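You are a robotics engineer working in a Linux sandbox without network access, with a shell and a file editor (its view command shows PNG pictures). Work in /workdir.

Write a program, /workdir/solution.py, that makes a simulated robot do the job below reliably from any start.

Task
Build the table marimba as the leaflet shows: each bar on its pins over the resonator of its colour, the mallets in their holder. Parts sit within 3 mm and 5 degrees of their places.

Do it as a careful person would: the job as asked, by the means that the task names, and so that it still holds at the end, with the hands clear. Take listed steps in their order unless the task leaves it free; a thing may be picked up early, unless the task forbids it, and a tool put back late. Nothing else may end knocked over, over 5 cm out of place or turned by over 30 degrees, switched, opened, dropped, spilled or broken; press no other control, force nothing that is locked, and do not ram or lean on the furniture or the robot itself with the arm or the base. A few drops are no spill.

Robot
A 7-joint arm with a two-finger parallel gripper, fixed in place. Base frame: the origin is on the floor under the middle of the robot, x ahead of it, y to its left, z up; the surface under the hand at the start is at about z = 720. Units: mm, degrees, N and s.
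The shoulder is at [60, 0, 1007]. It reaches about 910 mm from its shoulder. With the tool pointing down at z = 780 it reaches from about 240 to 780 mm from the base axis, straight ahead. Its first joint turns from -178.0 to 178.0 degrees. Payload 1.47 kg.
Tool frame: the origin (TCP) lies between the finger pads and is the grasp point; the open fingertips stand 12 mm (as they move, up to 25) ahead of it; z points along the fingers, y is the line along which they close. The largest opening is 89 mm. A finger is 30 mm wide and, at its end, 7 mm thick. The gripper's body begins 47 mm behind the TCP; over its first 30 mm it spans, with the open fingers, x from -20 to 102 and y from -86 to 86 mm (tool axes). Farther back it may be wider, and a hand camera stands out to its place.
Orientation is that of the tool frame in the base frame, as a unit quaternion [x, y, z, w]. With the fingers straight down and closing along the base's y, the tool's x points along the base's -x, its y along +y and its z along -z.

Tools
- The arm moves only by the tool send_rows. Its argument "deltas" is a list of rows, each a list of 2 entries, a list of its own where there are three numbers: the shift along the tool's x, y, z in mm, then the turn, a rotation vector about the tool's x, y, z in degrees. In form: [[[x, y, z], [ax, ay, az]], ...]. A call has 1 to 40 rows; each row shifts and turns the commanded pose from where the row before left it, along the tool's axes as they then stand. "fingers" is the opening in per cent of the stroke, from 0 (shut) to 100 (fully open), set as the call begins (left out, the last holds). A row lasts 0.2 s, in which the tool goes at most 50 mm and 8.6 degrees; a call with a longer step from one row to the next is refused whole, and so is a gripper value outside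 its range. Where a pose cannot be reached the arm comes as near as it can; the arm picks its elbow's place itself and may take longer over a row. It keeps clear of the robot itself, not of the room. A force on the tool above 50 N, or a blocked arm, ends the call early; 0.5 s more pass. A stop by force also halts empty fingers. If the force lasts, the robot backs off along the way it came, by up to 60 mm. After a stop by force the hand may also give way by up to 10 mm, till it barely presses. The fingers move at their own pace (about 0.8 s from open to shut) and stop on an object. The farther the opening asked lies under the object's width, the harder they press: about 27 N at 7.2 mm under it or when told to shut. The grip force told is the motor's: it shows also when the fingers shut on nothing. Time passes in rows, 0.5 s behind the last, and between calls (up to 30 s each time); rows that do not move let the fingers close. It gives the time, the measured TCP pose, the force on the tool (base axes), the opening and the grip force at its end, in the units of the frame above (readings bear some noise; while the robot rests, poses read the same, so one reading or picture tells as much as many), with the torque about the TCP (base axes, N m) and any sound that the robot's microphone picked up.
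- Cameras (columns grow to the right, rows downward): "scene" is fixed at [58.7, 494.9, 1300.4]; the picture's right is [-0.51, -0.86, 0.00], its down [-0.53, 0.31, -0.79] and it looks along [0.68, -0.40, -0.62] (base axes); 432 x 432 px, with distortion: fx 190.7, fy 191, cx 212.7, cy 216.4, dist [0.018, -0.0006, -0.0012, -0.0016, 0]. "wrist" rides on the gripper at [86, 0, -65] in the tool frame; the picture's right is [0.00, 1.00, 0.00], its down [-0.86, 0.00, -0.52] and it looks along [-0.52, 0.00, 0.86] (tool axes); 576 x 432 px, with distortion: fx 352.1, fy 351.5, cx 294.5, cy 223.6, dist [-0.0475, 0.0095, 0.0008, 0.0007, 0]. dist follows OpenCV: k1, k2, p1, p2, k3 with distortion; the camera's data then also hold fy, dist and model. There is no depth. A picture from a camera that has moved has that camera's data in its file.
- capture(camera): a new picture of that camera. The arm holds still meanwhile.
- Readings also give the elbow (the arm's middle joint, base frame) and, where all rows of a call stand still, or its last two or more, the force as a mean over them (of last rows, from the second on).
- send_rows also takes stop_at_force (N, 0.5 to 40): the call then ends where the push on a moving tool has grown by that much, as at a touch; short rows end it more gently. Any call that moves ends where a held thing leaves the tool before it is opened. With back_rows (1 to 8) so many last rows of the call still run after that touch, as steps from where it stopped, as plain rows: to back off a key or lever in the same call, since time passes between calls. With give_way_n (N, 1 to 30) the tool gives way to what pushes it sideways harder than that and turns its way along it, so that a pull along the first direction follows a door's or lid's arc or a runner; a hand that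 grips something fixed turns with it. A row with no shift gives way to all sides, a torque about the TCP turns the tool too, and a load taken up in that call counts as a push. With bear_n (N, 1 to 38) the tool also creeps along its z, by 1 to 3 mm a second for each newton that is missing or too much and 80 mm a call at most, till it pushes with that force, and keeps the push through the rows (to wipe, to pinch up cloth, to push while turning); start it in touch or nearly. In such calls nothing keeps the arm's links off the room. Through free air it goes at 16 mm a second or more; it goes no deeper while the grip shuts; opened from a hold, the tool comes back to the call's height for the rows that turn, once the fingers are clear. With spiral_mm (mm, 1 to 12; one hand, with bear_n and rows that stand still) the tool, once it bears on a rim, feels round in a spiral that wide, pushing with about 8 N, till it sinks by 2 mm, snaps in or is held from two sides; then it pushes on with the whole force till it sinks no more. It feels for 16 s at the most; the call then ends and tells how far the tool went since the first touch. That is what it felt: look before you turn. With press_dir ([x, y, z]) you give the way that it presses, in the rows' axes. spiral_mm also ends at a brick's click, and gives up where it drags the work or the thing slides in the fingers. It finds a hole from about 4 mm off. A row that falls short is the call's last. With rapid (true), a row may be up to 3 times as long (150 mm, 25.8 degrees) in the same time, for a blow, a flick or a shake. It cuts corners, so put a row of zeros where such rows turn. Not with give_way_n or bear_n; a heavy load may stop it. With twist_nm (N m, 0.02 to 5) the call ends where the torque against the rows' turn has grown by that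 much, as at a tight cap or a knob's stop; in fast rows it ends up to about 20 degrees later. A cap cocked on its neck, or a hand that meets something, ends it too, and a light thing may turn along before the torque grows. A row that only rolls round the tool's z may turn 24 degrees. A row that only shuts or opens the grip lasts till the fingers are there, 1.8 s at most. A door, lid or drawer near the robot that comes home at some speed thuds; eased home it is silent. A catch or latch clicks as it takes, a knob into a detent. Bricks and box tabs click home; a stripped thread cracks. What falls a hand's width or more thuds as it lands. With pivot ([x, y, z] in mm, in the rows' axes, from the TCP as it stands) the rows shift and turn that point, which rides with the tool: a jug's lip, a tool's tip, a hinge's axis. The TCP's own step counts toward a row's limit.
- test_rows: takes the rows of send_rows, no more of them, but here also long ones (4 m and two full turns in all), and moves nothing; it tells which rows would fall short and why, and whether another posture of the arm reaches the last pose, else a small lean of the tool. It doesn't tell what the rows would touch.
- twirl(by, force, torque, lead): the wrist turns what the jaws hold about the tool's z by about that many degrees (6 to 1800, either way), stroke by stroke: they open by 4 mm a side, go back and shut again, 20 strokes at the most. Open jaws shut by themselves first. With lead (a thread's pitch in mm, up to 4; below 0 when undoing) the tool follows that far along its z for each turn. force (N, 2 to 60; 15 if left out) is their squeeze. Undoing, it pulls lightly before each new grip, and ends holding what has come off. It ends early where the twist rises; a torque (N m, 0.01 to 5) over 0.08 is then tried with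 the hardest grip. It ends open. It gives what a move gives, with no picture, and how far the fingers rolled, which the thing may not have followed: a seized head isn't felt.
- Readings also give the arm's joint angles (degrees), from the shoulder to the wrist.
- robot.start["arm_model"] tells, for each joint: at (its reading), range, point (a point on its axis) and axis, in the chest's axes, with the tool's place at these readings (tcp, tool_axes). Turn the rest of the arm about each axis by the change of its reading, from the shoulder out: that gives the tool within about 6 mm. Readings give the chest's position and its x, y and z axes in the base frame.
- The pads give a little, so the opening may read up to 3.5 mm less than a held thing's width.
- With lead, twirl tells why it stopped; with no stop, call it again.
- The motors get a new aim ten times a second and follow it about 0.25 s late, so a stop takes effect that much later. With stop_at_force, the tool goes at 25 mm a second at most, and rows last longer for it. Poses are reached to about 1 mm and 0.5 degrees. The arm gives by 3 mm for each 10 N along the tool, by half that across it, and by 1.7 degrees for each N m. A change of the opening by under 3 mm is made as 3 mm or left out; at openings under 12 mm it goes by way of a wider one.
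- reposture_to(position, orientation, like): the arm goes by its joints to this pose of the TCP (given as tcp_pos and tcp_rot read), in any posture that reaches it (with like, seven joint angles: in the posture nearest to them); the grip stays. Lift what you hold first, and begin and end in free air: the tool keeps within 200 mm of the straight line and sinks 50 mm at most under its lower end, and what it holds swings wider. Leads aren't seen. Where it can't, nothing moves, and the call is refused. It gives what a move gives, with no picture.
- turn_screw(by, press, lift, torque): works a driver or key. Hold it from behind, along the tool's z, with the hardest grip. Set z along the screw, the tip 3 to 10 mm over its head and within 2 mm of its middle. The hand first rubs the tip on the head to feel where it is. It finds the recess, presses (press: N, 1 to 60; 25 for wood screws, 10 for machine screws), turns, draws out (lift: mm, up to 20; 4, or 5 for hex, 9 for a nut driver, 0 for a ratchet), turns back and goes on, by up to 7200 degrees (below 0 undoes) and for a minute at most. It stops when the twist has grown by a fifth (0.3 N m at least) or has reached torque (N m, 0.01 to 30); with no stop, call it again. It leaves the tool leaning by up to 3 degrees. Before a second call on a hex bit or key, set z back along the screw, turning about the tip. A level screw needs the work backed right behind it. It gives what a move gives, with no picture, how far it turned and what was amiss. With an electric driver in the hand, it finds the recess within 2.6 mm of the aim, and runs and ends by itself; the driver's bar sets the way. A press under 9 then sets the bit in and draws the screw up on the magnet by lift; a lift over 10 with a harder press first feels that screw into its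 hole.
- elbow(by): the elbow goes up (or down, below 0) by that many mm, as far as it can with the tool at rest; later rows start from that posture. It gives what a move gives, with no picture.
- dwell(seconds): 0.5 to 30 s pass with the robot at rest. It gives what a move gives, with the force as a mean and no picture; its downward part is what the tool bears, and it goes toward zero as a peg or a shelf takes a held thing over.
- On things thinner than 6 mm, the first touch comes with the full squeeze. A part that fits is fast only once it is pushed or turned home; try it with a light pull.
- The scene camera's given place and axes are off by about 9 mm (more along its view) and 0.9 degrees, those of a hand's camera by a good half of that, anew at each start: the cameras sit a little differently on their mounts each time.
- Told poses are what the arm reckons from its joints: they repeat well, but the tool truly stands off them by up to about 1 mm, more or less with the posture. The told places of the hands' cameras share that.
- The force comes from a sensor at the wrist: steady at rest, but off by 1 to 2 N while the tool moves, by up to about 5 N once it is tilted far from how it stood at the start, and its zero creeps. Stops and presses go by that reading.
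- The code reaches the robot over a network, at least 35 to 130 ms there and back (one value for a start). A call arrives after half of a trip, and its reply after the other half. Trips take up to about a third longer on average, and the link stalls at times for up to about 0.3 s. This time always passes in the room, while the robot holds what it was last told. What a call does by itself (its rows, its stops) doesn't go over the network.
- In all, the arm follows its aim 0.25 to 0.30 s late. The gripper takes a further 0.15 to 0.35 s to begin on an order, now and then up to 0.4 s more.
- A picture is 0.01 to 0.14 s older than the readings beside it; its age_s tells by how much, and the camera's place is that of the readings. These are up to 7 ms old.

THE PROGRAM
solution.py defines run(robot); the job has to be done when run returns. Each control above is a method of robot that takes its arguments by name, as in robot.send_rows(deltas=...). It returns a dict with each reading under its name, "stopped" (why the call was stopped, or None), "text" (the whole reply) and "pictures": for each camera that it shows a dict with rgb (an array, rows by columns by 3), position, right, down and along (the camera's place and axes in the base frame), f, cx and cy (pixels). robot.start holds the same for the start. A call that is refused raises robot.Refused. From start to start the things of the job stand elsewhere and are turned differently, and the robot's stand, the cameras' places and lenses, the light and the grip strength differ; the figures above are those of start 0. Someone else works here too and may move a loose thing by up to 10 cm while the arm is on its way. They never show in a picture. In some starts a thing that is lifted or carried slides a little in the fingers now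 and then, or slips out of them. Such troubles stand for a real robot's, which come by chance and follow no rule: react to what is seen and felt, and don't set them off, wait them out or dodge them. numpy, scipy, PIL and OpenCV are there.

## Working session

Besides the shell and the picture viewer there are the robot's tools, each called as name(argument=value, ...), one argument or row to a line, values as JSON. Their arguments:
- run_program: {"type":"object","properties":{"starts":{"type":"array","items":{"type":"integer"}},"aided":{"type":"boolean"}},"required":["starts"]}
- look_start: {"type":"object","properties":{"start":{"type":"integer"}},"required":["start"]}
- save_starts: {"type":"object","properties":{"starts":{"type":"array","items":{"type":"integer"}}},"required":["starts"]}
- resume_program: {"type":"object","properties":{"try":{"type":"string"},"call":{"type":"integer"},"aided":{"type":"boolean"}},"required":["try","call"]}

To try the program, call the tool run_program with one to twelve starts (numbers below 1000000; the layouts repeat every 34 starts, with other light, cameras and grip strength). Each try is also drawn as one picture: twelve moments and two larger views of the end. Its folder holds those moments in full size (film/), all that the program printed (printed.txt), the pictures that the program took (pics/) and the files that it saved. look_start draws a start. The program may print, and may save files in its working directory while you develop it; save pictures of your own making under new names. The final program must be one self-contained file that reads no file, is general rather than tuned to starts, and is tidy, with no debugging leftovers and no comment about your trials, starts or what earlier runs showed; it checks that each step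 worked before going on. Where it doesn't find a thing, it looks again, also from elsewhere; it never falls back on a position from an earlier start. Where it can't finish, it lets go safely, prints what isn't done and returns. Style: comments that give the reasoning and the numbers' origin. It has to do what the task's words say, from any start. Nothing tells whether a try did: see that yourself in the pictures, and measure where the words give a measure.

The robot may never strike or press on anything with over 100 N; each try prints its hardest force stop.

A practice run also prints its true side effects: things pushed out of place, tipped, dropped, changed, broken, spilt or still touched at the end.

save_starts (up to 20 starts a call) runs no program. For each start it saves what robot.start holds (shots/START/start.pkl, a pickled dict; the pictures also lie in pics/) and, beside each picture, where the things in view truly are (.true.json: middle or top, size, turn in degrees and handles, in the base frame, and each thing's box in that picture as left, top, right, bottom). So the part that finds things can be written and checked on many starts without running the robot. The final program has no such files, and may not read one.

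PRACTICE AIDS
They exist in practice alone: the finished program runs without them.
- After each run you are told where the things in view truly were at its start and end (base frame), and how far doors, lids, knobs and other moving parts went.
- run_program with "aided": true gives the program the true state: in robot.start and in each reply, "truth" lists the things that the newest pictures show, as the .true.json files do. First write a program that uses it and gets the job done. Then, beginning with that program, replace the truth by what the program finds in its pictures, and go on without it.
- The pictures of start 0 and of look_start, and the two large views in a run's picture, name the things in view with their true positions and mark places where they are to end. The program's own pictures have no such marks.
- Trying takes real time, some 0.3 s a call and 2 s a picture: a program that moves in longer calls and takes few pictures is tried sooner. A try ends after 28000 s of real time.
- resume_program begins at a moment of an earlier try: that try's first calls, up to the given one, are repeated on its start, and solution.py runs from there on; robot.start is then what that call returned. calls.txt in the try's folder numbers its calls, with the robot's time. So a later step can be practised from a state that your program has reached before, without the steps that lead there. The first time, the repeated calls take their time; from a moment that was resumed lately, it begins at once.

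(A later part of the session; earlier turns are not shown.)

run_program(
  starts=[136,137,138,139,140,141,143,144,145,146,147,150],
)

```text
start 136: the program ran to its end; ended at 814 s after 476 calls; force stops 0; side effects: none; picture: runs/047_start136/film.png
truly, at the start (base frame, mm): red resonator middle [713.0, 320.0, 743.0], turned -8.0 degrees; red marimba bar middle [493.0, -300.0, 742.0], turned -90.0 degrees; orange resonator middle [640.0, -245.0, 777.0], turned -90.0 degrees; orange marimba bar middle [493.0, 255.0, 742.0], turned -90.0 degrees; yellow resonator middle [728.0, 406.0, 773.0], turned -159.0 degrees; yellow marimba bar middle [493.0, 365.0, 742.0], turned -90.0 degrees; green resonator middle [679.0, -363.0, 769.0], turned 180.0 degrees; green marimba bar middle [493.0, -245.0, 742.0], turned -90.0 degrees; teal resonator middle [681.0, 233.0, 765.0], turned -103.0 degrees; teal marimba bar middle [414.0, 454.0, 737.0], turned 59.0 degrees; blue resonator middle [713.0, -261.0, 761.0], turned -30.0 degrees; blue marimba bar middle [480.0, -385.0, 740.0], turned -96.0 degrees; purple resonator middle [640.0, 365.0, 757.0], turned -90.0 degrees; purple marimba bar middle [493.0, 310.0, 742.0], turned -90.0 degrees; inlaid front panel middle [501.0, 10.0, 753.0], turned -90.0 degrees; pin rail middle [457.0, 10.0, 745.0], turned -90.0 degrees
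truly, at the end (base frame, mm): red resonator middle [626.0, 149.0, 805.0], turned 0.0 degrees; red marimba bar middle [626.0, 150.0, 870.0], turned -90.0 degrees; orange resonator middle [626.0, 104.0, 809.0], turned 0.0 degrees; orange marimba bar middle [625.0, 105.0, 870.0], turned -90.0 degrees; yellow resonator middle [626.0, 59.0, 813.0], turned -90.0 degrees; yellow marimba bar middle [626.0, 60.0, 870.0], turned -90.0 degrees; green resonator middle [626.0, 15.0, 817.0], turned 0.0 degrees; green marimba bar middle [625.0, 15.0, 870.0], turned -90.0 degrees; teal resonator middle [625.0, -30.0, 821.0], turned 90.0 degrees; teal marimba bar middle [626.0, -30.0, 870.0], turned -90.0 degrees; blue resonator middle [625.0, -76.0, 825.0], turned -90.0 degrees; blue marimba bar middle [626.0, -76.0, 870.0], turned 90.0 degrees; purple resonator middle [626.0, -120.0, 829.0], turned 180.0 degrees; purple marimba bar middle [626.0, -120.0, 870.0], turned -90.0 degrees; inlaid front panel middle [560.0, 15.0, 820.0], turned -90.0 degrees; pin rail middle [666.0, 15.0, 866.0], turned -93.0 degrees
red bar: the red bar slipped out of the fingers
red bar: the red bar slipped out of the fingers
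The marimba is built.

start 137: the program ran to its end; ended at 948 s after 563 calls; force stops 0; side effects: none; picture: runs/047_start137/film.png
truly, at the start (base frame, mm): red resonator middle [639.0, 258.0, 743.0], turned 164.0 degrees; red marimba bar middle [393.0, -350.0, 742.0], turned -90.0 degrees; orange resonator middle [603.0, -357.0, 777.0], turned 167.0 degrees; orange marimba bar middle [393.0, 205.0, 742.0], turned -90.0 degrees; yellow resonator middle [540.0, 370.0, 773.0], turned -90.0 degrees; yellow marimba bar middle [402.0, 439.0, 726.0], turned -84.0 degrees; green resonator middle [489.0, -411.0, 769.0], turned -22.0 degrees; green marimba bar middle [393.0, -295.0, 742.0], turned -90.0 degrees; teal resonator middle [594.0, 198.0, 765.0], turned 12.0 degrees; teal marimba bar middle [393.0, 370.0, 742.0], turned -90.0 degrees; blue resonator middle [606.0, -293.0, 761.0], turned 70.0 degrees; blue marimba bar middle [393.0, -405.0, 742.0], turned -90.0 degrees; purple resonator middle [616.0, 399.0, 757.0], turned 41.0 degrees; purple marimba bar middle [398.0, 278.0, 742.0], turned -87.0 degrees; inlaid front panel middle [401.0, -40.0, 753.0], turned -90.0 degrees; pin rail middle [357.0, -40.0, 745.0], turned -90.0 degrees
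truly, at the end (base frame, mm): red marimba bar middle [525.0, 100.0, 870.0], turned -90.0 degrees; orange marimba bar middle [526.0, 55.0, 870.0], turned -90.0 degrees; yellow marimba bar middle [526.0, 10.0, 870.0], turned -90.0 degrees; green resonator middle [526.0, -35.0, 817.0], turned 0.0 degrees; green marimba bar middle [526.0, -35.0, 870.0], turned 90.0 degrees; teal resonator middle [526.0, -81.0, 821.0], turned 180.0 degrees; teal marimba bar middle [526.0, -80.0, 870.0], turned -90.0 degrees; blue resonator middle [525.0, -126.0, 825.0], turned 0.0 degrees; blue marimba bar middle [526.0, -125.0, 870.0], turned 90.0 degrees; purple resonator middle [526.0, -170.0, 829.0], turned -90.0 degrees; purple marimba bar middle [526.0, -170.0, 870.0], turned -90.0 degrees; inlaid front panel middle [460.0, -35.0, 820.0], turned -90.0 degrees; pin rail middle [565.0, -35.0, 866.0], turned 86.0 degrees; marimba mallet middle [551.0, -230.0, 857.0], turned 7.0 degrees; pin rail middle [485.0, -35.0, 866.0], turned -87.0 degrees; marimba mallet middle [500.0, -230.0, 857.0], turned 29.0 degrees
panel: the panel slipped out of the fingers
green bar: the green bar slipped out of the fingers
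blue bar: the blue bar slipped out of the fingers
blue bar: the hand finds no room to take the blue bar
The marimba is built.

start 138: the program ran to its end; ended at 720 s after 426 calls; force stops 0; side effects: none; picture: runs/047_start138/film.png
truly, at the start (base frame, mm): red resonator middle [686.0, 303.0, 742.0], turned 75.0 degrees; red marimba bar middle [443.0, -300.0, 742.0], turned -90.0 degrees; orange resonator middle [651.0, -254.0, 777.0], turned 63.0 degrees; orange marimba bar middle [443.0, 255.0, 742.0], turned -90.0 degrees; yellow resonator middle [641.0, 386.0, 773.0], turned -118.0 degrees; yellow marimba bar middle [370.0, 404.0, 738.0], turned -106.0 degrees; green resonator middle [590.0, -355.0, 769.0], turned -90.0 degrees; green marimba bar middle [443.0, -245.0, 742.0], turned -90.0 degrees; teal resonator middle [662.0, 239.0, 765.0], turned 55.0 degrees; teal marimba bar middle [543.0, 489.0, 731.0], turned -113.0 degrees; blue resonator middle [664.0, -362.0, 761.0], turned -153.0 degrees; blue marimba bar middle [443.0, -355.0, 742.0], turned -90.0 degrees; purple resonator middle [661.0, 451.0, 757.0], turned -157.0 degrees; purple marimba bar middle [443.0, 310.0, 742.0], turned -90.0 degrees; inlaid front panel middle [451.0, 10.0, 753.0], turned -90.0 degrees; pin rail middle [407.0, 10.0, 745.0], turned -90.0 degrees
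truly, at the end (base frame, mm): red resonator middle [575.0, 149.0, 805.0], turned 0.0 degrees; red marimba bar middle [576.0, 150.0, 870.0], turned -90.0 degrees; orange resonator middle [576.0, 105.0, 809.0], turned 90.0 degrees; orange marimba bar middle [575.0, 105.0, 870.0], turned -90.0 degrees; yellow resonator middle [575.0, 60.0, 813.0], turned -90.0 degrees; yellow marimba bar middle [576.0, 60.0, 870.0], turned -90.0 degrees; green resonator middle [575.0, 15.0, 817.0], turned 90.0 degrees; green marimba bar middle [576.0, 15.0, 870.0], turned -90.0 degrees; teal resonator middle [575.0, -30.0, 821.0], turned -90.0 degrees; teal marimba bar middle [575.0, -31.0, 870.0], turned -90.0 degrees; blue resonator middle [575.0, -75.0, 825.0], turned 90.0 degrees; blue marimba bar middle [575.0, -75.0, 870.0], turned -90.0 degrees; purple resonator middle [575.0, -120.0, 829.0], turned 90.0 degrees; purple marimba bar middle [576.0, -120.0, 870.0], turned -90.0 degrees; inlaid front panel middle [509.0, 15.0, 820.0], turned -90.0 degrees; pin rail middle [535.0, 15.0, 866.0], turned 94.0 degrees
The marimba is built.

start 139: the program ran to its end; ended at 834 s after 472 calls; force stops 0; side effects: none; picture: runs/047_start139/film.png
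truly, at the start (base frame, mm): red resonator middle [627.0, 314.0, 742.0], turned 38.0 degrees; red marimba bar middle [393.0, -300.0, 742.0], turned -90.0 degrees; orange resonator middle [606.0, -340.0, 777.0], turned -161.0 degrees; orange marimba bar middle [393.0, 255.0, 742.0], turned -90.0 degrees; yellow resonator middle [597.0, 505.0, 734.0], turned 160.0 degrees; yellow marimba bar middle [492.0, 464.0, 734.0], turned 5.0 degrees; green resonator middle [540.0, -355.0, 769.0], turned -90.0 degrees; green marimba bar middle [393.0, -245.0, 742.0], turned -90.0 degrees; teal resonator middle [604.0, 235.0, 765.0], turned 89.0 degrees; teal marimba bar middle [381.0, 467.0, 732.0], turned 97.0 degrees; blue resonator middle [540.0, -300.0, 761.0], turned -90.0 degrees; blue marimba bar middle [433.0, -369.0, 742.0], turned 83.0 degrees; purple resonator middle [629.0, 387.0, 757.0], turned 83.0 degrees; purple marimba bar middle [393.0, 310.0, 742.0], turned -90.0 degrees; inlaid front panel middle [401.0, 10.0, 753.0], turned -90.0 degrees; pin rail middle [357.0, 10.0, 745.0], turned -90.0 degrees
truly, at the end (base frame, mm): red resonator middle [525.0, 150.0, 805.0], turned 0.0 degrees; red marimba bar middle [525.0, 150.0, 870.0], turned -90.0 degrees; orange resonator middle [525.0, 105.0, 809.0], turned -180.0 degrees; orange marimba bar middle [525.0, 105.0, 870.0], turned 90.0 degrees; yellow resonator middle [525.0, 60.0, 813.0], turned -91.0 degrees; yellow marimba bar middle [525.0, 60.0, 870.0], turned -90.0 degrees; green resonator middle [525.0, 15.0, 817.0], turned 0.0 degrees; green marimba bar middle [525.0, 15.0, 870.0], turned -90.0 degrees; teal resonator middle [526.0, -30.0, 821.0], turned -90.0 degrees; teal marimba bar middle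 [525.0, -29.0, 870.0], turned 90.0 degrees; blue resonator middle [525.0, -76.0, 825.0], turned -180.0 degrees; blue marimba bar middle [525.0, -75.0, 870.0], turned -90.0 degrees; purple resonator middle [525.0, -120.0, 829.0], turned 0.0 degrees; purple marimba bar middle [524.0, -120.0, 870.0], turned -90.0 degrees; inlaid front panel middle [460.0, 15.0, 820.0], turned -90.0 degrees; pin rail middle [564.0, 15.0, 866.0], turned -93.0 degrees
yellow resonator: the yellow resonator slipped out of the fingers
orange bar: the orange bar slipped out of the fingers
The marimba is built.

start 140: the program ran to its end; ended at 679 s after 408 calls; force stops 0; side effects: none; picture: runs/047_start140/film.png
truly, at the start (base frame, mm): red resonator middle [631.0, 327.0, 743.0], turned -159.0 degrees; red marimba bar middle [393.0, -300.0, 742.0], turned -90.0 degrees; orange resonator middle [540.0, -245.0, 777.0], turned -90.0 degrees; orange marimba bar middle [393.0, 255.0, 742.0], turned -90.0 degrees; yellow resonator middle [632.0, 452.0, 773.0], turned -79.0 degrees; yellow marimba bar middle [511.0, 480.0, 726.0], turned 93.0 degrees; green resonator middle [615.0, -373.0, 769.0], turned -20.0 degrees; green marimba bar middle [393.0, -245.0, 742.0], turned -90.0 degrees; teal resonator middle [626.0, 236.0, 765.0], turned 121.0 degrees; teal marimba bar middle [370.0, 482.0, 736.0], turned 142.0 degrees; blue resonator middle [609.0, -293.0, 761.0], turned 6.0 degrees; blue marimba bar middle [366.0, -389.0, 735.0], turned 141.0 degrees; purple resonator middle [618.0, 399.0, 757.0], turned -17.0 degrees; purple marimba bar middle [403.0, 373.0, 742.0], turned 109.0 degrees; inlaid front panel middle [401.0, 10.0, 753.0], turned -90.0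 degrees; pin rail middle [357.0, 10.0, 745.0], turned -90.0 degrees
truly, at the end (base frame, mm): red resonator middle [525.0, 150.0, 805.0], turned 0.0 degrees; red marimba bar middle [526.0, 150.0, 870.0], turned -90.0 degrees; orange resonator middle [526.0, 105.0, 809.0], turned 0.0 degrees; orange marimba bar middle [526.0, 106.0, 870.0], turned -90.0 degrees; yellow marimba bar middle [525.0, 60.0, 870.0], turned 90.0 degrees; green resonator middle [526.0, 15.0, 817.0], turned 180.0 degrees; green marimba bar middle [526.0, 15.0, 870.0], turned -90.0 degrees; teal resonator middle [525.0, -30.0, 821.0], turned 0.0 degrees; teal marimba bar middle [526.0, -31.0, 870.0], turned 90.0 degrees; blue resonator middle [525.0, -75.0, 825.0], turned -90.0 degrees; blue marimba bar middle [526.0, -75.0, 870.0], turned -90.0 degrees; purple resonator middle [525.0, -121.0, 829.0], turned 180.0 degrees; purple marimba bar middle [525.0, -120.0, 870.0], turned 90.0 degrees; inlaid front panel middle [460.0, 14.0, 820.0], turned -90.0 degrees; pin rail middle [485.0, 14.0, 866.0], turned -87.0 degrees; marimba mallet middle [501.0, -180.0, 857.0], turned 2.0 degrees
The marimba is built.

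start 141: the program ran to its end; ended at 817 s after 483 calls; force stops 0; side effects: none; picture: runs/047_start141/film.png
truly, at the start (base frame, mm): red resonator middle [673.0, 346.0, 742.0], turned 76.0 degrees; red marimba bar middle [443.0, -250.0, 742.0], turned -90.0 degrees; orange resonator middle [643.0, -214.0, 777.0], turned 162.0 degrees; orange marimba bar middle [443.0, 305.0, 742.0], turned -90.0 degrees; yellow resonator middle [586.0, 555.0, 734.0], turned -83.0 degrees; yellow marimba bar middle [443.0, 415.0, 742.0], turned -90.0 degrees; green resonator middle [542.0, -299.0, 769.0], turned 101.0 degrees; green marimba bar middle [443.0, -195.0, 742.0], turned -90.0 degrees; teal resonator middle [670.0, 276.0, 765.0], turned 87.0 degrees; teal marimba bar middle [403.0, 532.0, 732.0], turned -128.0 degrees; blue resonator middle [633.0, -275.0, 761.0], turned -109.0 degrees; blue marimba bar middle [353.0, -306.0, 736.0], turned 79.0 degrees; purple resonator middle [670.0, 451.0, 757.0], turned 43.0 degrees; purple marimba bar middle [443.0, 360.0, 742.0], turned -90.0 degrees; inlaid front panel middle [451.0, 60.0, 753.0], turned -90.0 degrees; pin rail middle [331.0, 18.0, 736.0], turned 90.0 degrees
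truly, at the end (base frame, mm): red resonator middle [576.0, 200.0, 805.0], turned 0.0 degrees; red marimba bar middle [575.0, 200.0, 870.0], turned -90.0 degrees; orange marimba bar middle [576.0, 155.0, 870.0], turned -90.0 degrees; yellow marimba bar middle [575.0, 110.0, 870.0], turned -90.0 degrees; green resonator middle [575.0, 65.0, 817.0], turned -180.0 degrees; green marimba bar middle [575.0, 65.0, 870.0], turned -90.0 degrees; teal resonator middle [575.0, 20.0, 821.0], turned 90.0 degrees; teal marimba bar middle [576.0, 20.0, 870.0], turned 90.0 degrees; blue resonator middle [575.0, -25.0, 825.0], turned -180.0 degrees; blue marimba bar middle [576.0, -25.0, 870.0], turned 90.0 degrees; purple resonator middle [575.0, -70.0, 829.0], turned -90.0 degrees; purple marimba bar middle [576.0, -70.0, 870.0], turned -90.0 degrees; inlaid front panel middle [510.0, 65.0, 820.0], turned -90.0 degrees; pin rail middle [535.0, 65.0, 866.0], turned 93.0 degrees; marimba mallet middle [550.0, -130.0, 857.0], turned 44.0 degrees; pin rail middle [615.0, 65.0, 866.0], turned -93.0 degrees
panel: the panel has slid too far in the fingers
The marimba is built.

start 143: the program ran to its end; ended at 700 s after 406 calls; force stops 0; side effects: none; picture: runs/047_start143/film.png
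truly, at the start (base frame, mm): red resonator middle [540.0, 360.0, 781.0], turned -90.0 degrees; red marimba bar middle [393.0, -250.0, 742.0], turned -90.0 degrees; orange resonator middle [606.0, -223.0, 777.0], turned 63.0 degrees; orange marimba bar middle [332.0, 303.0, 740.0], turned 88.0 degrees; yellow resonator middle [591.0, 439.0, 773.0], turned 58.0 degrees; yellow marimba bar middle [393.0, 415.0, 742.0], turned -90.0 degrees; green resonator middle [615.0, -305.0, 769.0], turned -35.0 degrees; green marimba bar middle [393.0, -195.0, 742.0], turned -90.0 degrees; teal resonator middle [607.0, 280.0, 765.0], turned -50.0 degrees; teal marimba bar middle [312.0, 464.0, 737.0], turned -92.0 degrees; blue resonator middle [540.0, -250.0, 761.0], turned -90.0 degrees; blue marimba bar middle [393.0, -305.0, 742.0], turned -90.0 degrees; purple resonator middle [608.0, 503.0, 757.0], turned 179.0 degrees; purple marimba bar middle [393.0, 360.0, 742.0], turned -90.0 degrees; inlaid front panel middle [401.0, 60.0, 753.0], turned -90.0 degrees; pin rail middle [357.0, 60.0, 745.0], turned -90.0 degrees
truly, at the end (base frame, mm): red resonator middle [525.0, 200.0, 805.0], turned 0.0 degrees; red marimba bar middle [525.0, 200.0, 870.0], turned -90.0 degrees; orange marimba bar middle [526.0, 155.0, 870.0], turned 90.0 degrees; yellow resonator middle [525.0, 111.0, 813.0], turned 90.0 degrees; yellow marimba bar middle [526.0, 110.0, 870.0], turned -90.0 degrees; green resonator middle [525.0, 66.0, 817.0], turned 90.0 degrees; green marimba bar middle [526.0, 65.0, 870.0], turned -90.0 degrees; teal resonator middle [525.0, 20.0, 821.0], turned 0.0 degrees; teal marimba bar middle [526.0, 20.0, 870.0], turned -90.0 degrees; blue resonator middle [526.0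, -25.0, 825.0], turned 180.0 degrees; blue marimba bar middle [526.0, -25.0, 870.0], turned -90.0 degrees; purple resonator middle [525.0, -70.0, 829.0], turned 0.0 degrees; purple marimba bar middle [526.0, -70.0, 870.0], turned -90.0 degrees; inlaid front panel middle [459.0, 65.0, 820.0], turned -90.0 degrees; pin rail middle [485.0, 65.0, 866.0], turned -87.0 degrees; marimba mallet middle [551.0, -131.0, 857.0], turned -88.0 degrees
The marimba is built.

start 144: the program ran to its end; ended at 862 s after 511 calls; force stops 0; side effects: none; picture: runs/047_start144/film.png
truly, at the start (base frame, mm): red resonator middle [704.0, 297.0, 746.0], turned -174.0 degrees; red marimba bar middle [493.0, -250.0, 742.0], turned -90.0 degrees; orange resonator middle [596.0, -187.0, 777.0], turned -82.0 degrees; orange marimba bar middle [493.0, 305.0, 742.0], turned -90.0 degrees; yellow resonator middle [726.0, 487.0, 773.0], turned 161.0 degrees; yellow marimba bar middle [400.0, 424.0, 735.0], turned 4.0 degrees; green resonator middle [714.0, -228.0, 769.0], turned -110.0 degrees; green marimba bar middle [493.0, -195.0, 742.0], turned -90.0 degrees; teal resonator middle [640.0, 305.0, 765.0], turned -90.0 degrees; teal marimba bar middle [520.0, 498.0, 740.0], turned -111.0 degrees; blue resonator middle [691.0, -338.0, 761.0], turned 167.0 degrees; blue marimba bar middle [493.0, -305.0, 742.0], turned -90.0 degrees; purple resonator middle [640.0, 415.0, 757.0], turned -90.0 degrees; purple marimba bar middle [530.0, 389.0, 742.0], turned 41.0 degrees; inlaid front panel middle [501.0, 60.0, 753.0], turned -90.0 degrees; pin rail middle [457.0, 60.0, 745.0], turned -90.0 degrees
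truly, at the end (base frame, mm): red resonator middle [626.0, 200.0, 805.0], turned 90.0 degrees; red marimba bar middle [626.0, 199.0, 870.0], turned -90.0 degrees; orange marimba bar middle [626.0, 154.0, 870.0], turned -90.0 degrees; yellow resonator middle [626.0, 110.0, 813.0], turned 180.0 degrees; yellow marimba bar middle [626.0, 110.0, 870.0], turned -90.0 degrees; green resonator middle [625.0, 65.0, 817.0], turned 0.0 degrees; green marimba bar middle [625.0, 64.0, 870.0], turned -90.0 degrees; teal resonator middle [626.0, 20.0, 821.0], turned -90.0 degrees; teal marimba bar middle [624.0, 20.0, 870.0], turned 90.0 degrees; blue resonator middle [625.0, -26.0, 825.0], turned 0.0 degrees; blue marimba bar middle [625.0, -26.0, 870.0], turned -90.0 degrees; purple resonator middle [625.0, -70.0, 829.0], turned 180.0 degrees; purple marimba bar middle [625.0, -70.0, 870.0], turned -90.0 degrees; inlaid front panel middle [560.0, 65.0, 820.0], turned 90.0 degrees; pin rail middle [585.0, 65.0, 866.0], turned -87.0 degrees; marimba mallet middle [649.0, -130.0, 857.0], turned -60.0 degrees
panel: the panel has slid too far in the fingers
panel: the panel does not go in
The marimba is built.

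start 145: the program ran to its end; ended at 902 s after 546 calls; force stops 0; side effects: none; picture: runs/047_start145/film.png
truly, at the start (base frame, mm): red marimba bar middle [443.0, -300.0, 742.0], turned -90.0 degrees; orange resonator middle [551.0, -238.0, 777.0], turned 0.0 degrees; orange marimba bar middle [443.0, 255.0, 742.0], turned -90.0 degrees; yellow resonator middle [590.0, 420.0, 773.0], turned -90.0 degrees; yellow marimba bar middle [443.0, 365.0, 742.0], turned -90.0 degrees; green resonator middle [472.0, -383.0, 769.0], turned -22.0 degrees; green marimba bar middle [443.0, -245.0, 742.0], turned -90.0 degrees; teal marimba bar middle [476.0, 422.0, 741.0], turned -78.0 degrees; blue resonator middle [649.0, -260.0, 761.0], turned -152.0 degrees; blue marimba bar middle [373.0, -379.0, 735.0], turned -123.0 degrees; purple resonator middle [674.0, 444.0, 757.0], turned 142.0 degrees; purple marimba bar middle [443.0, 310.0, 742.0], turned -90.0 degrees; inlaid front panel middle [451.0, 10.0, 753.0], turned -90.0 degrees; pin rail middle [407.0, 10.0, 745.0], turned -90.0 degrees; marimba mallet middle [590.0, -415.0, 808.0], turned -90.0 degrees; pin rail middle [365.0, 10.0, 745.0], turned -90.0 degrees
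truly, at the end (base frame, mm): red marimba bar middle [576.0, 150.0, 870.0], turned -90.0 degrees; orange marimba bar middle [576.0, 105.0, 870.0], turned -90.0 degrees; yellow marimba bar middle [576.0, 60.0, 870.0], turned -90.0 degrees; green resonator middle [575.0, 15.0, 817.0], turned 90.0 degrees; green marimba bar middle [576.0, 15.0, 870.0], turned -90.0 degrees; teal resonator middle [575.0, -30.0, 821.0], turned 90.0 degrees; teal marimba bar middle [575.0, -30.0, 870.0], turned -90.0 degrees; blue resonator middle [576.0, -75.0, 825.0], turned -180.0 degrees; blue marimba bar middle [576.0, -74.0, 870.0], turned -90.0 degrees; purple resonator middle [575.0, -121.0, 829.0], turned -90.0 degrees; purple marimba bar middle [576.0, -120.0, 870.0], turned 90.0 degrees; inlaid front panel middle [510.0, 15.0, 820.0], turned 90.0 degrees; pin rail middle [616.0, 15.0, 866.0], turned -94.0 degrees; marimba mallet middle [550.0, -180.0, 857.0], turned -29.0 degrees; pin rail middle [535.0, 15.0, 866.0], turned -87.0 degrees; marimba mallet middle [602.0, -182.0, 857.0], turned -91.0 degrees
orange resonator: the orange resonator slipped out of the fingers
purple resonator: the purple resonator slipped out of the fingers
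panel: the panel slipped out of the fingers
panel: the panel slipped out of the fingers
panel: the panel has slid too far in the fingers
purple bar: the purple bar slipped out of the fingers
The marimba is built.

start 146: the program ran to its end; ended at 695 s after 409 calls; force stops 0; side effects: none; picture: runs/047_start146/film.png
truly, at the start (base frame, mm): red resonator middle [669.0, 221.0, 743.0], turned -165.0 degrees; red marimba bar middle [443.0, -350.0, 742.0], turned -90.0 degrees; orange resonator middle [656.0, -425.0, 777.0], turned -59.0 degrees; orange marimba bar middle [443.0, 205.0, 742.0], turned -90.0 degrees; yellow resonator middle [671.0, 360.0, 773.0], turned 27.0 degrees; yellow marimba bar middle [346.0, 380.0, 735.0], turned -165.0 degrees; green resonator middle [535.0, -411.0, 769.0], turned -137.0 degrees; green marimba bar middle [443.0, -295.0, 742.0], turned -90.0 degrees; teal resonator middle [590.0, 205.0, 765.0], turned -90.0 degrees; teal marimba bar middle [475.0, 389.0, 741.0], turned -111.0 degrees; blue resonator middle [643.0, -350.0, 761.0], turned -23.0 degrees; blue marimba bar middle [426.0, -408.0, 742.0], turned -98.0 degrees; purple resonator middle [590.0, 315.0, 757.0], turned -90.0 degrees; purple marimba bar middle [443.0, 260.0, 742.0], turned -90.0 degrees; inlaid front panel middle [451.0, -40.0, 753.0], turned -90.0 degrees; pin rail middle [407.0, -40.0, 745.0], turned -90.0 degrees
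truly, at the end (base frame, mm): red resonator middle [575.0, 100.0, 805.0], turned 1.0 degrees; red marimba bar middle [576.0, 100.0, 870.0], turned -90.0 degrees; orange resonator middle [575.0, 54.0, 809.0], turned 0.0 degrees; orange marimba bar middle [576.0, 55.0, 870.0], turned -90.0 degrees; yellow resonator middle [575.0, 10.0, 813.0], turned 90.0 degrees; yellow marimba bar middle [576.0, 10.0, 870.0], turned -90.0 degrees; green resonator middle [575.0, -35.0, 817.0], turned -180.0 degrees; green marimba bar middle [575.0, -35.0, 870.0], turned -90.0 degrees; teal resonator middle [575.0, -81.0, 821.0], turned 90.0 degrees; teal marimba bar middle [575.0, -80.0, 870.0], turned -90.0 degrees; blue resonator middle [575.0, -125.0, 825.0], turned -90.0 degrees; blue marimba bar middle [576.0, -125.0, 870.0], turned 90.0 degrees; purple resonator middle [575.0, -170.0, 829.0], turned -180.0 degrees; purple marimba bar middle [576.0, -170.0, 870.0], turned -90.0 degrees; inlaid front panel middle [509.0, -35.0, 820.0], turned -90.0 degrees; pin rail middle [536.0, -35.0, 866.0], turned -87.0 degrees
The marimba is built.

start 147: the program ran to its end; ended at 667 s after 410 calls; force stops 0; side effects: none; picture: runs/047_start147/film.png
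truly, at the start (base frame, mm): red resonator middle [540.0, 260.0, 781.0], turned -90.0 degrees; red marimba bar middle [393.0, -350.0, 742.0], turned -90.0 degrees; orange resonator middle [591.0, -342.0, 777.0], turned -57.0 degrees; orange marimba bar middle [277.0, 305.0, 730.0], turned 177.0 degrees; yellow resonator middle [587.0, 461.0, 734.0], turned 168.0 degrees; yellow marimba bar middle [433.0, 176.0, 740.0], turned -92.0 degrees; green resonator middle [611.0, -281.0, 769.0], turned -162.0 degrees; green marimba bar middle [393.0, -295.0, 742.0], turned -90.0 degrees; teal resonator middle [617.0, 220.0, 765.0], turned 172.0 degrees; teal marimba bar middle [454.0, 396.0, 739.0], turned 56.0 degrees; blue resonator middle [591.0, -437.0, 761.0], turned 71.0 degrees; blue marimba bar middle [377.0, -433.0, 740.0], turned 39.0 degrees; purple resonator middle [624.0, 375.0, 757.0], turned 111.0 degrees; purple marimba bar middle [367.0, 264.0, 740.0], turned 36.0 degrees; inlaid front panel middle [401.0, -40.0, 753.0], turned -90.0 degrees; pin rail middle [357.0, -40.0, 745.0], turned -90.0 degrees
truly, at the end (base frame, mm): red marimba bar middle [526.0, 100.0, 870.0], turned -90.0 degrees; orange resonator middle [525.0, 55.0, 809.0], turned 0.0 degrees; orange marimba bar middle [526.0, 55.0, 870.0], turned 90.0 degrees; yellow resonator middle [525.0, 10.0, 813.0], turned -90.0 degrees; yellow marimba bar middle [433.0, 176.0, 740.0], turned -92.0 degrees; green resonator middle [525.0, -35.0, 817.0], turned -90.0 degrees; green marimba bar middle [526.0, -36.0, 870.0], turned -90.0 degrees; teal resonator middle [525.0, -81.0, 821.0], turned 0.0 degrees; teal marimba bar middle [454.0, 396.0, 739.0], turned 54.0 degrees; blue resonator middle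 [525.0, -126.0, 825.0], turned -90.0 degrees; blue marimba bar middle [377.0, -433.0, 740.0], turned 39.0 degrees; purple resonator middle [525.0, -171.0, 829.0], turned 0.0 degrees; purple marimba bar middle [367.0, 264.0, 740.0], turned 36.0 degrees; inlaid front panel middle [459.0, -35.0, 820.0], turned -90.0 degrees; pin rail middle [485.0, -36.0, 866.0], turned -87.0 degrees; marimba mallet middle [540.0, -465.0, 808.0], turned -90.0 degrees
yellow bar: there is no free way
yellow bar: there is no free way
yellow bar: there is no free way
yellow bar: there is no free way
yellow bar: there is no free way
yellow bar: there is no free way
Stopped: a step of the leaflet could not be finished
Not done: yellow bar, teal bar, blue bar, purple bar, mallet, mallet

start 150: the program ran to its end; ended at 758 s after 462 calls; force stops 0; side effects: none; picture: runs/047_start150/film.png
truly, at the start (base frame, mm): red resonator middle [642.0, 368.0, 743.0], turned -170.0 degrees; red marimba bar middle [443.0, -250.0, 742.0], turned -90.0 degrees; orange resonator middle [590.0, -195.0, 777.0], turned -90.0 degrees; orange marimba bar middle [443.0, 305.0, 742.0], turned -90.0 degrees; yellow resonator middle [657.0, 503.0, 773.0], turned -58.0 degrees; yellow marimba bar middle [443.0, 415.0, 742.0], turned -90.0 degrees; green resonator middle [590.0, -305.0, 769.0], turned -90.0 degrees; green marimba bar middle [443.0, -195.0, 742.0], turned -90.0 degrees; teal resonator middle [590.0, 305.0, 765.0], turned -90.0 degrees; teal marimba bar middle [412.0, 513.0, 732.0], turned 91.0 degrees; blue resonator middle [668.0, -247.0, 761.0], turned -140.0 degrees; blue marimba bar middle [377.0, -333.0, 735.0], turned 60.0 degrees; purple resonator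 middle [590.0, 415.0, 757.0], turned -90.0 degrees; purple marimba bar middle [443.0, 360.0, 742.0], turned -90.0 degrees; inlaid front panel middle [451.0, 60.0, 753.0], turned -90.0 degrees; pin rail middle [407.0, 60.0, 745.0], turned -90.0 degrees
truly, at the end (base frame, mm): red resonator middle [576.0, 200.0, 805.0], turned 0.0 degrees; red marimba bar middle [575.0, 201.0, 870.0], turned -90.0 degrees; orange resonator middle [575.0, 156.0, 809.0], turned 90.0 degrees; orange marimba bar middle [575.0, 155.0, 870.0], turned -90.0 degrees; yellow resonator middle [575.0, 110.0, 813.0], turned 180.0 degrees; yellow marimba bar middle [575.0, 110.0, 870.0], turned -90.0 degrees; green resonator middle [575.0, 65.0, 817.0], turned 90.0 degrees; green marimba bar middle [576.0, 66.0, 870.0], turned -90.0 degrees; teal resonator middle [575.0, 21.0, 821.0], turned -90.0 degrees; teal marimba bar middle [575.0, 21.0, 870.0], turned 90.0 degrees; blue resonator middle [575.0, -25.0, 825.0], turned 180.0 degrees; blue marimba bar middle [576.0, -25.0, 870.0], turned 90.0 degrees; purple resonator middle [575.0, -70.0, 829.0], turned 180.0 degrees; purple marimba bar middle [576.0, -70.0, 870.0], turned -90.0 degrees; inlaid front panel middle [510.0, 66.0, 820.0], turned -90.0 degrees; pin rail middle [615.0, 65.0, 866.0], turned -94.0 degrees
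yellow resonator: the yellow resonator slipped out of the fingers
The marimba is built.
```

```bash
cd /workdir; grep -v swing runs/047_start147/log.txt | tail -80; wc -l src/*.py
```

```text
[546]   pic 68 lag [ 0.98 -0.53  0.32 -0.16 -0.08 -0.1 ] q [-31. -22.  -2. 131.  19.  50.  20.]
[546]   sits red bar 3 edges 0.97 n 322 [ 0.84  0.31 -0.   -0.01  0.01  0.07]
[546]   sits orange bar 3 edges 0.97 n 310 [ 0.94  0.38  0.02 -0.    0.03  0.14]
[546]   sits green bar 3 edges 0.98 n 262 [ 0.79 -0.38  0.01 -0.    0.01 -0.22]
[546] YELLOW BAR [432. 176. 740.] cost 8.5 w28/42 tilt 21/0 drop 0 final True hold [-58.96   0.    26.14]
[548]   REFUSED it found no way there; nothing moved
[550]   REFUSED it found no way there; nothing moved
[552]   REFUSED it found no way there; nothing moved
[555]   REFUSED it found no way there; nothing moved
[557]   REFUSED it found no way there; nothing moved
[558]   REFUSED it found no way there; nothing moved
[558]   ! travel there is no free way
[558]   ! approach there is no free way
[564]   pic 69 lag [ 0.01  0.26 -0.18  0.04  0.14 -0.18] q [ 16. -33.  -0. 144. -12.  43. -40.]
[567]   pic 70 lag [-0.29 -0.51 -0.36 -0.06 -0.03  0.11] q [  17.  -28.  -36.  134.   10.   67. -157.]
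[571]   pic 71 lag [-0.54  0.09 -0.02 -0.03 -0.32  0.02] q [-33. -23.  -1. 132.  20.  50.  19.]
[571]   sits red bar 3 edges 0.97 n 319 [ 0.99  0.31  0.05 -0.01  0.01  0.09]
[571]   sits orange bar 3 edges 0.96 n 306 [ 1.09  0.36  0.04 -0.    0.04  0.15]
[571]   sits green bar 3 edges 0.99 n 273 [ 0.91 -0.41  0.03 -0.    0.   -0.21]
[571] YELLOW BAR [432. 176. 740.] cost 11.5 w28/42 tilt 21/0 drop 0 final True hold [-58.96   0.    26.14]
[571]   REFUSED it found no way there; nothing moved
[575]   REFUSED it found no way there; nothing moved
[576]   REFUSED it found no way there; nothing moved
[578]   REFUSED it found no way there; nothing moved
[580]   REFUSED it found no way there; nothing moved
[582]   REFUSED it found no way there; nothing moved
[582]   ! travel there is no free way
[582]   ! approach there is no free way
[587]   pic 72 lag [ 0.68 -0.71  0.46  0.08  0.24 -0.09] q [ 16. -33.  -0. 144. -12.  43. -40.]
[590]   pic 73 lag [ 0.88 -0.67  0.29  0.14 -0.01 -0.08] q [  17.  -28.  -36.  134.   10.   67. -157.]
[594]   pic 74 lag [ 0.53 -0.51  0.06  0.15  0.08 -0.03] q [-33. -22.  -1. 131.  20.  51.  19.]
[594]   sits red bar 3 edges 0.96 n 320 [ 0.9   0.33 -0.02 -0.   -0.    0.12]
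[594]   sits orange bar 3 edges 0.97 n 306 [ 1.03  0.35 -0.01 -0.    0.04  0.17]
[594]   sits green bar 3 edges 0.98 n 276 [ 0.86 -0.43 -0.01 -0.    0.01 -0.13]
[594] YELLOW BAR [432. 176. 740.] cost 14.5 w28/42 tilt 21/0 drop 0 final True hold [-58.96   0.    26.14]
[594]   REFUSED it found no way there; nothing moved
[598]   REFUSED it found no way there; nothing moved
[599]   REFUSED it found no way there; nothing moved
[601]   REFUSED it found no way there; nothing moved
[603]   REFUSED it found no way there; nothing moved
[604]   REFUSED it found no way there; nothing moved
[604]   ! travel there is no free way
[604]   ! approach there is no free way
[610]   pic 75 lag [ 0.03 -0.29  0.56 -0.09 -0.13 -0.2 ] q [ 16. -33.   0. 144. -12.  43. -40.]
[613]   pic 76 lag [-0.3  -0.67 -0.13 -0.07 -0.14 -0.27] q [  17.  -28.  -35.  134.   10.   66. -156.]
[617]   pic 77 lag [-0.46  0.02 -0.26 -0.15 -0.06 -0.05] q [-31. -23.  -2. 132.  19.  50.  20.]
[617]   sits red bar 3 edges 0.97 n 318 [ 0.81  0.29  0.02 -0.01  0.01  0.13]
[617]   sits orange bar 3 edges 0.97 n 307 [ 0.97  0.31  0.04 -0.    0.04  0.17]
[617]   sits green bar 3 edges 0.98 n 272 [ 0.81 -0.46  0.05 -0.    0.01 -0.16]
[617] YELLOW BAR [432. 176. 740.] cost 17.5 w28/42 tilt 21/0 drop 0 final True hold [-58.96   0.    26.14]
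[617]   REFUSED it found no way there; nothing moved
[621]   REFUSED it found no way there; nothing moved
[622]   REFUSED it found no way there; nothing moved
[625]   REFUSED it found no way there; nothing moved
[627]   REFUSED it found no way there; nothing moved
[628]   REFUSED it found no way there; nothing moved
[628]   ! travel there is no free way
[628]   ! approach there is no free way
[634]   pic 78 lag [ 0.06 -0.46  0.02 -0.27  0.05 -0.04] q [ 16. -33.   0. 144. -12.  43. -40.]
[637]   pic 79 lag [ 0.18 -0.22  0.33  0.04  0.15  0.03] q [  17.  -28.  -36.  134.   10.   67. -156.]
[642]   pic 80 lag [-0.27 -0.28  0.29  0.11 -0.07  0.02] q [-31. -23.  -2. 131.  19.  50.  20.]
[642]   sits red bar 3 edges 0.97 n 320 [ 0.88  0.25  0.03 -0.    0.01  0.12]
[642]   sits orange bar 3 edges 0.98 n 307 [ 1.01  0.31  0.04 -0.01  0.05  0.17]
[642]   sits green bar 3 edges 0.97 n 276 [ 0.83 -0.38  0.05 -0.   -0.   -0.16]
[642] YELLOW BAR [432. 176. 740.] cost 20.5 w28/42 tilt 21/0 drop 0 final True hold [-58.96   0.    26.14]
[642]   REFUSED it found no way there; nothing moved
[645]   REFUSED it found no way there; nothing moved
[647]   REFUSED it found no way there; nothing moved
[650]   REFUSED it found no way there; nothing moved
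[651]   REFUSED it found no way there; nothing moved
[652]   REFUSED it found no way there; nothing moved
[652]   ! travel there is no free way
[652]   ! approach there is no free way
[658]   pic 81 lag [ 0.05  0.3  -0.37  0.02  0.12 -0.13] q [ 16. -33.   0. 144. -12.  43. -40.]
[661]   pic 82 lag [-0.63 -0.35 -0.06  0.21 -0.08  0.05] q [  17.  -28.  -36.  134.   10.   67. -157.]
[666]   pic 83 lag [-0.23  0.05 -0.28 -0.02  0.07 -0.15] q [-32. -23.  -2. 131.  19.  50.  20.]
[666]   sits red bar 3 edges 0.96 n 319 [ 0.92  0.19  0.08 -0.01  0.01  0.04]
[666]   sits orange bar 3 edges 0.97 n 307 [1.07 0.35 0.1  0.   0.03 0.05]
[666]   sits green bar 3 edges 0.98 n 273 [ 0.89 -0.41  0.05  0.    0.   -0.36]
[667] cpu 82 pictures 83
   158 src/a_geometry.py
   266 src/b_shapes.py
   332 src/c_seeing.py
   254 src/d_finding.py
   205 src/e_arm.py
   251 src/f_grips.py
   727 src/g_job.py
  2193 total
```

```bash
cd /workdir; cat src/e_arm.py
```

```text
# --------------------------------------------------------------------------------------------------- arm

STILL = [[0, 0, 0], [0, 0, 0]]


class Trouble(Exception):
    """A step did not work out. The job looks again and tries anew."""


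class Dropped(Trouble):
    """The held part has slipped out of the fingers."""


def between(start, end, share):
    shift, vector = difference(start, end)
    return nudge(start, share * shift, share * vector)


def raised(matrix, height):
    return nudge(matrix, height * Z)


def rows_along(way):
    steps = [inverse(one) @ other for one, other in zip(way, way[1:])]
    return [[step[:3, 3].tolist(), rot_vector(step[:3, :3]).tolist()] for step in steps]


class Arm:
    """The arm's kinematics, the pose last commanded (aim) and the latest readings."""

    def __init__(self, robot):
        self.robot, self.reading = robot, robot.start
        model, chest = robot.start["arm_model"], np.array(robot.start["chest position"])
        self.zero, self.points, self.axes = np.array(model["at"]), model["point"] + chest, unit(np.array(model["axis"]))
        self.tip = pose(model["tcp"] + chest, Rotation.from_matrix(np.transpose(model["tool_axes"])).as_matrix())
        self.limits = np.array(model["range"]) + np.outer((4, 4, 4, 9, 4, 4, 4), (1, -1))   # the model is not exact
        self.limits[1, 0] = -48     # leaning back farther, the arm folds up against its own stand
        self.limits[3, 0] = 27      # by the model, the arm is at full stretch with the elbow at 23 degrees
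        self.limits[5, 0] = 18      # with the sixth joint near 0 the wrist is straight, and may flip over
        # A mast rises from the stand's back corner, on the scene camera's side. The elbow must keep 140 mm off it.
        self.mast = np.array([-150, np.copysign(190, robot.start["pictures"]["scene"]["position"][1])])
        self.mount, self.miss, self.comparisons = MOUNT, np.zeros(3), []
        self.aim = self.tool

    @property
    def tool(self):
        return pose(self.reading["tcp_pos"] + self.miss, Rotation.from_quat(self.reading["tcp_rot"]).as_matrix())

    @property
    def joints(self):
        return np.array(self.reading["joint angles"], float)

    @property
    def opening(self):
        return self.reading["grip_width"]

    @property
    def wrench(self):
        return np.array([self.reading["force"], self.reading["torque"]], float)

    def compare(self, told):
        """Learns from the camera's told poses where its mount is, and by how much the tool misses what it is told.

        The one offset turns with the tool and the other does not, which tells them apart. They are up to 8 mm and
        0.7 mm, and each move ends some 0.45 mm off by chance.
        """
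        offset = (told @ inverse(MOUNT))[:3, 3] - (self.aim[:3, 3] - self.miss)
        self.comparisons.append(np.c_[self.aim[:3, :3], X, Y, offset])
        rows = np.vstack(self.comparisons + [np.c_[np.diag(0.45 / np.array((8, 8, 8, 0.7, 0.7))), np.zeros(5)]])
        offsets = np.linalg.lstsq(rows[:, :5], rows[:, 5], rcond=None)[0]
        self.aim = nudge(self.aim, np.r_[offsets[3:], 0] - self.miss)
        self.mount, self.miss = pose(offsets[:3]) @ MOUNT, np.r_[offsets[3:], 0]

    def chain(self, joints):
        """The tool's pose, and a point on each joint's axis and its direction, at these joint angles."""
        carried, points, axes = np.eye(4), [], []
        for point, axis, by in zip(self.points, self.axes, joints - self.zero):
            points.append(apply(carried, point))
            axes.append(carried[:3, :3] @ axis)
            turned = rot(by * axis)
            carried = carried @ pose(point - turned @ point, turned)
        return carried @ self.tip, np.array(points), np.array(axes)

    def solve(self, target, joints):
        """Joint angles near the given ones that reach a pose, or None. The third joint, the spare one, stays."""
        joints = np.array(joints, float)
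        for _ in range(30):
            tool, points, axes = self.chain(joints)
            shift, vector = difference(tool, target)
            error = np.r_[shift, 300 * np.radians(vector)]      # a turn counts as at a lever of 300 mm
            if np.linalg.norm(error) < 1:
                return joints
            jacobian = np.c_[np.cross(axes, tool[:3, 3] - points), 300 * axes].T * (1, 1, 0, 1, 1, 1, 1)
            step = np.degrees(jacobian.T @ np.linalg.solve(jacobian @ jacobian.T + 100 * np.eye(6), error))
            joints += step * min(1, 25 / abs(step).max())
        return None

    def allows(self, joints):
        if joints is None or (joints < self.limits[:, 0]).any() or (joints > self.limits[:, 1]).any():
            return False
        return joints[1] > 0 or np.linalg.norm(self.chain(joints)[1][3, :2] - self.mast) > 140

    def near_enough(self, poses):
        """A quick test of reach for many poses. By the model the sixth joint lies 247 mm behind the TCP and 76 mm
        off the tool's axis, and gets 649 mm away from the shoulder."""
        local = np.einsum("...i,...ij->...j", self.points[0] - poses[..., :3, 3], poses[..., :3, :3])
        return np.hypot(np.hypot(local[..., 0], local[..., 1]) - 76, local[..., 2] + 247) < 649

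    def reaches(self, poses):
        """Whether the arm gets to each of some poses without a change of posture."""
        return all(self.allows(self.solve(at, self.joints)) for at in poses)

    def posture(self, path):
        """The joint angles at each pose of a path that the arm can follow with its elbow up, or None."""
        target = path[0]
        wrist = apply(target, -247 * Z) - self.points[0]
        if not self.near_enough(np.array(path)).all():
            return None
        for swing in (0, 35, -35):
            joints = np.array([np.degrees(np.arctan2(wrist[1], wrist[0])) - swing / 3, 10, swing, 90, 0, 70, 0])
            roll = self.chain(joints)[0][:3, :3].T @ target[:3, :3]
            joints[6] = np.degrees(np.arctan2(roll[1, 0] - roll[0, 1], roll[0, 0] + roll[1, 1]))
            joints = self.solve(target, joints)
            if joints is None:
                return None
            joints[6] = (joints[6] + 180) % 360 - 180
            along = [joints]
            while self.allows(along[-1]) and len(along) < len(path):
                along.append(self.solve(path[len(along)], along[-1]))
            if self.allows(along[-1]):
                return np.array(along)
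        return None

    def forearm(self, joints):
        """A box round the forearm, which is some 110 mm thick."""
        _, points, axes = self.chain(joints)
        return Boxes.of([(-55, 55, -60, 60, -330, 50)]).at(
            pose(points[5], np.c_[np.cross(axes[5], axes[4]), axes[5], axes[4]]))

    def send(self, rows, **options):
        try:
            self.reading = self.robot.send_rows(deltas=rows, **options)
        except self.robot.Refused as refusal:
            raise Trouble(f"a move was refused: {refusal}") from refusal
        return self.reading["stopped"]

    def slide(self, *targets, step=30.0, feel=None):
        """Goes in straight lines through poses, step mm a row. Says whether it got through.

        With feel it ends where the force has grown by that many N.
        """
        way = [self.aim]
        for target in targets:
            far, turned = apart(way[-1], target)
            count, start = max(1, int(np.ceil(max(far / step, turned / 6) - 0.01))), way[-1]
            way += [between(start, target, share) for share in np.arange(1, count + 1) / count]
        if apart(*way[-2:])[0] > 16:        # after a sudden stop the arm would swing on by some mm
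            way[-1:-1] = [between(*way[-2:], share) for share in (0.6, 0.87)]
        rows = rows_along(way)
        for first in range(0, len(rows), 40):
            if self.send(rows[first:first + 40], **({"stop_at_force": feel} if feel else {})):
                self.aim = self.tool
                if feel:        # a touch leaves the aim on the line, as far along as the tool got
                    line = way[-1][:3, 3] - way[0][:3, 3]
                    self.aim = between(way[0], way[-1], (self.tool[:3, 3] - way[0][:3, 3]) @ line / (line @ line))
                return False
        self.aim = targets[-1]
        return True

    def press(self, seconds, shift=0 * Z, **manner):
        """Bears straight down with 8 N, still or on its way, then eases off: the arm gives by 2.4 mm under that."""
        way = [nudge(self.aim, share * shift) for share in np.linspace(0, 1, round(seconds / 0.2) + 1)]
        stopped = self.send(rows_along(way), bear_n=8, press_dir=(-Z @ self.aim[:3, :3]).tolist(), **manner)
        if not stopped:
            self.send(rows_along([self.aim, raised(self.aim, 2)]))
        self.aim = self.tool

    def draw_up(self, height):
        """Rises slowly and gives way sideways, so that a part leaves a close hole without jamming in it."""
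        count = int(np.clip(height / 3, 1, 40))
        self.send(rows_along([raised(self.aim, up) for up in np.linspace(0, height, count + 1)]), give_way_n=2)
        self.aim = self.tool

    def swing(self, target, joints, splits=2):
        """Goes to a pose by the joints. A swing that is refused as too wide is made in halves."""
        try:
            self.reading = self.robot.reposture_to(position=(target[:3, 3] - self.miss).tolist(), like=joints.tolist(),
                                                   orientation=Rotation.from_matrix(target[:3, :3]).as_quat().tolist())
        except self.robot.Refused:
            middle = (self.joints + joints) / 2
            return (splits > 0 and self.swing(self.chain(middle)[0], middle, splits - 1)
                    and self.swing(target, joints, splits - 1))
        self.aim = self.tool if self.reading["stopped"] else target
        return not self.reading["stopped"]

    def close_gently(self):
        """Shuts the fingers and lets the hand centre itself on a part that cannot come to meet it."""
        self.send([STILL] * 9, fingers=0, give_way_n=1.5)
        self.aim = self.tool

    def fingers(self, opening):
        """Sets the opening in mm; the stroke is 89 mm, and the fingers end 0.4 mm short of what is asked."""
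        self.send([STILL], fingers=float(np.clip((opening + 0.4) / 0.89, 0, 100)) if opening else 0)
```

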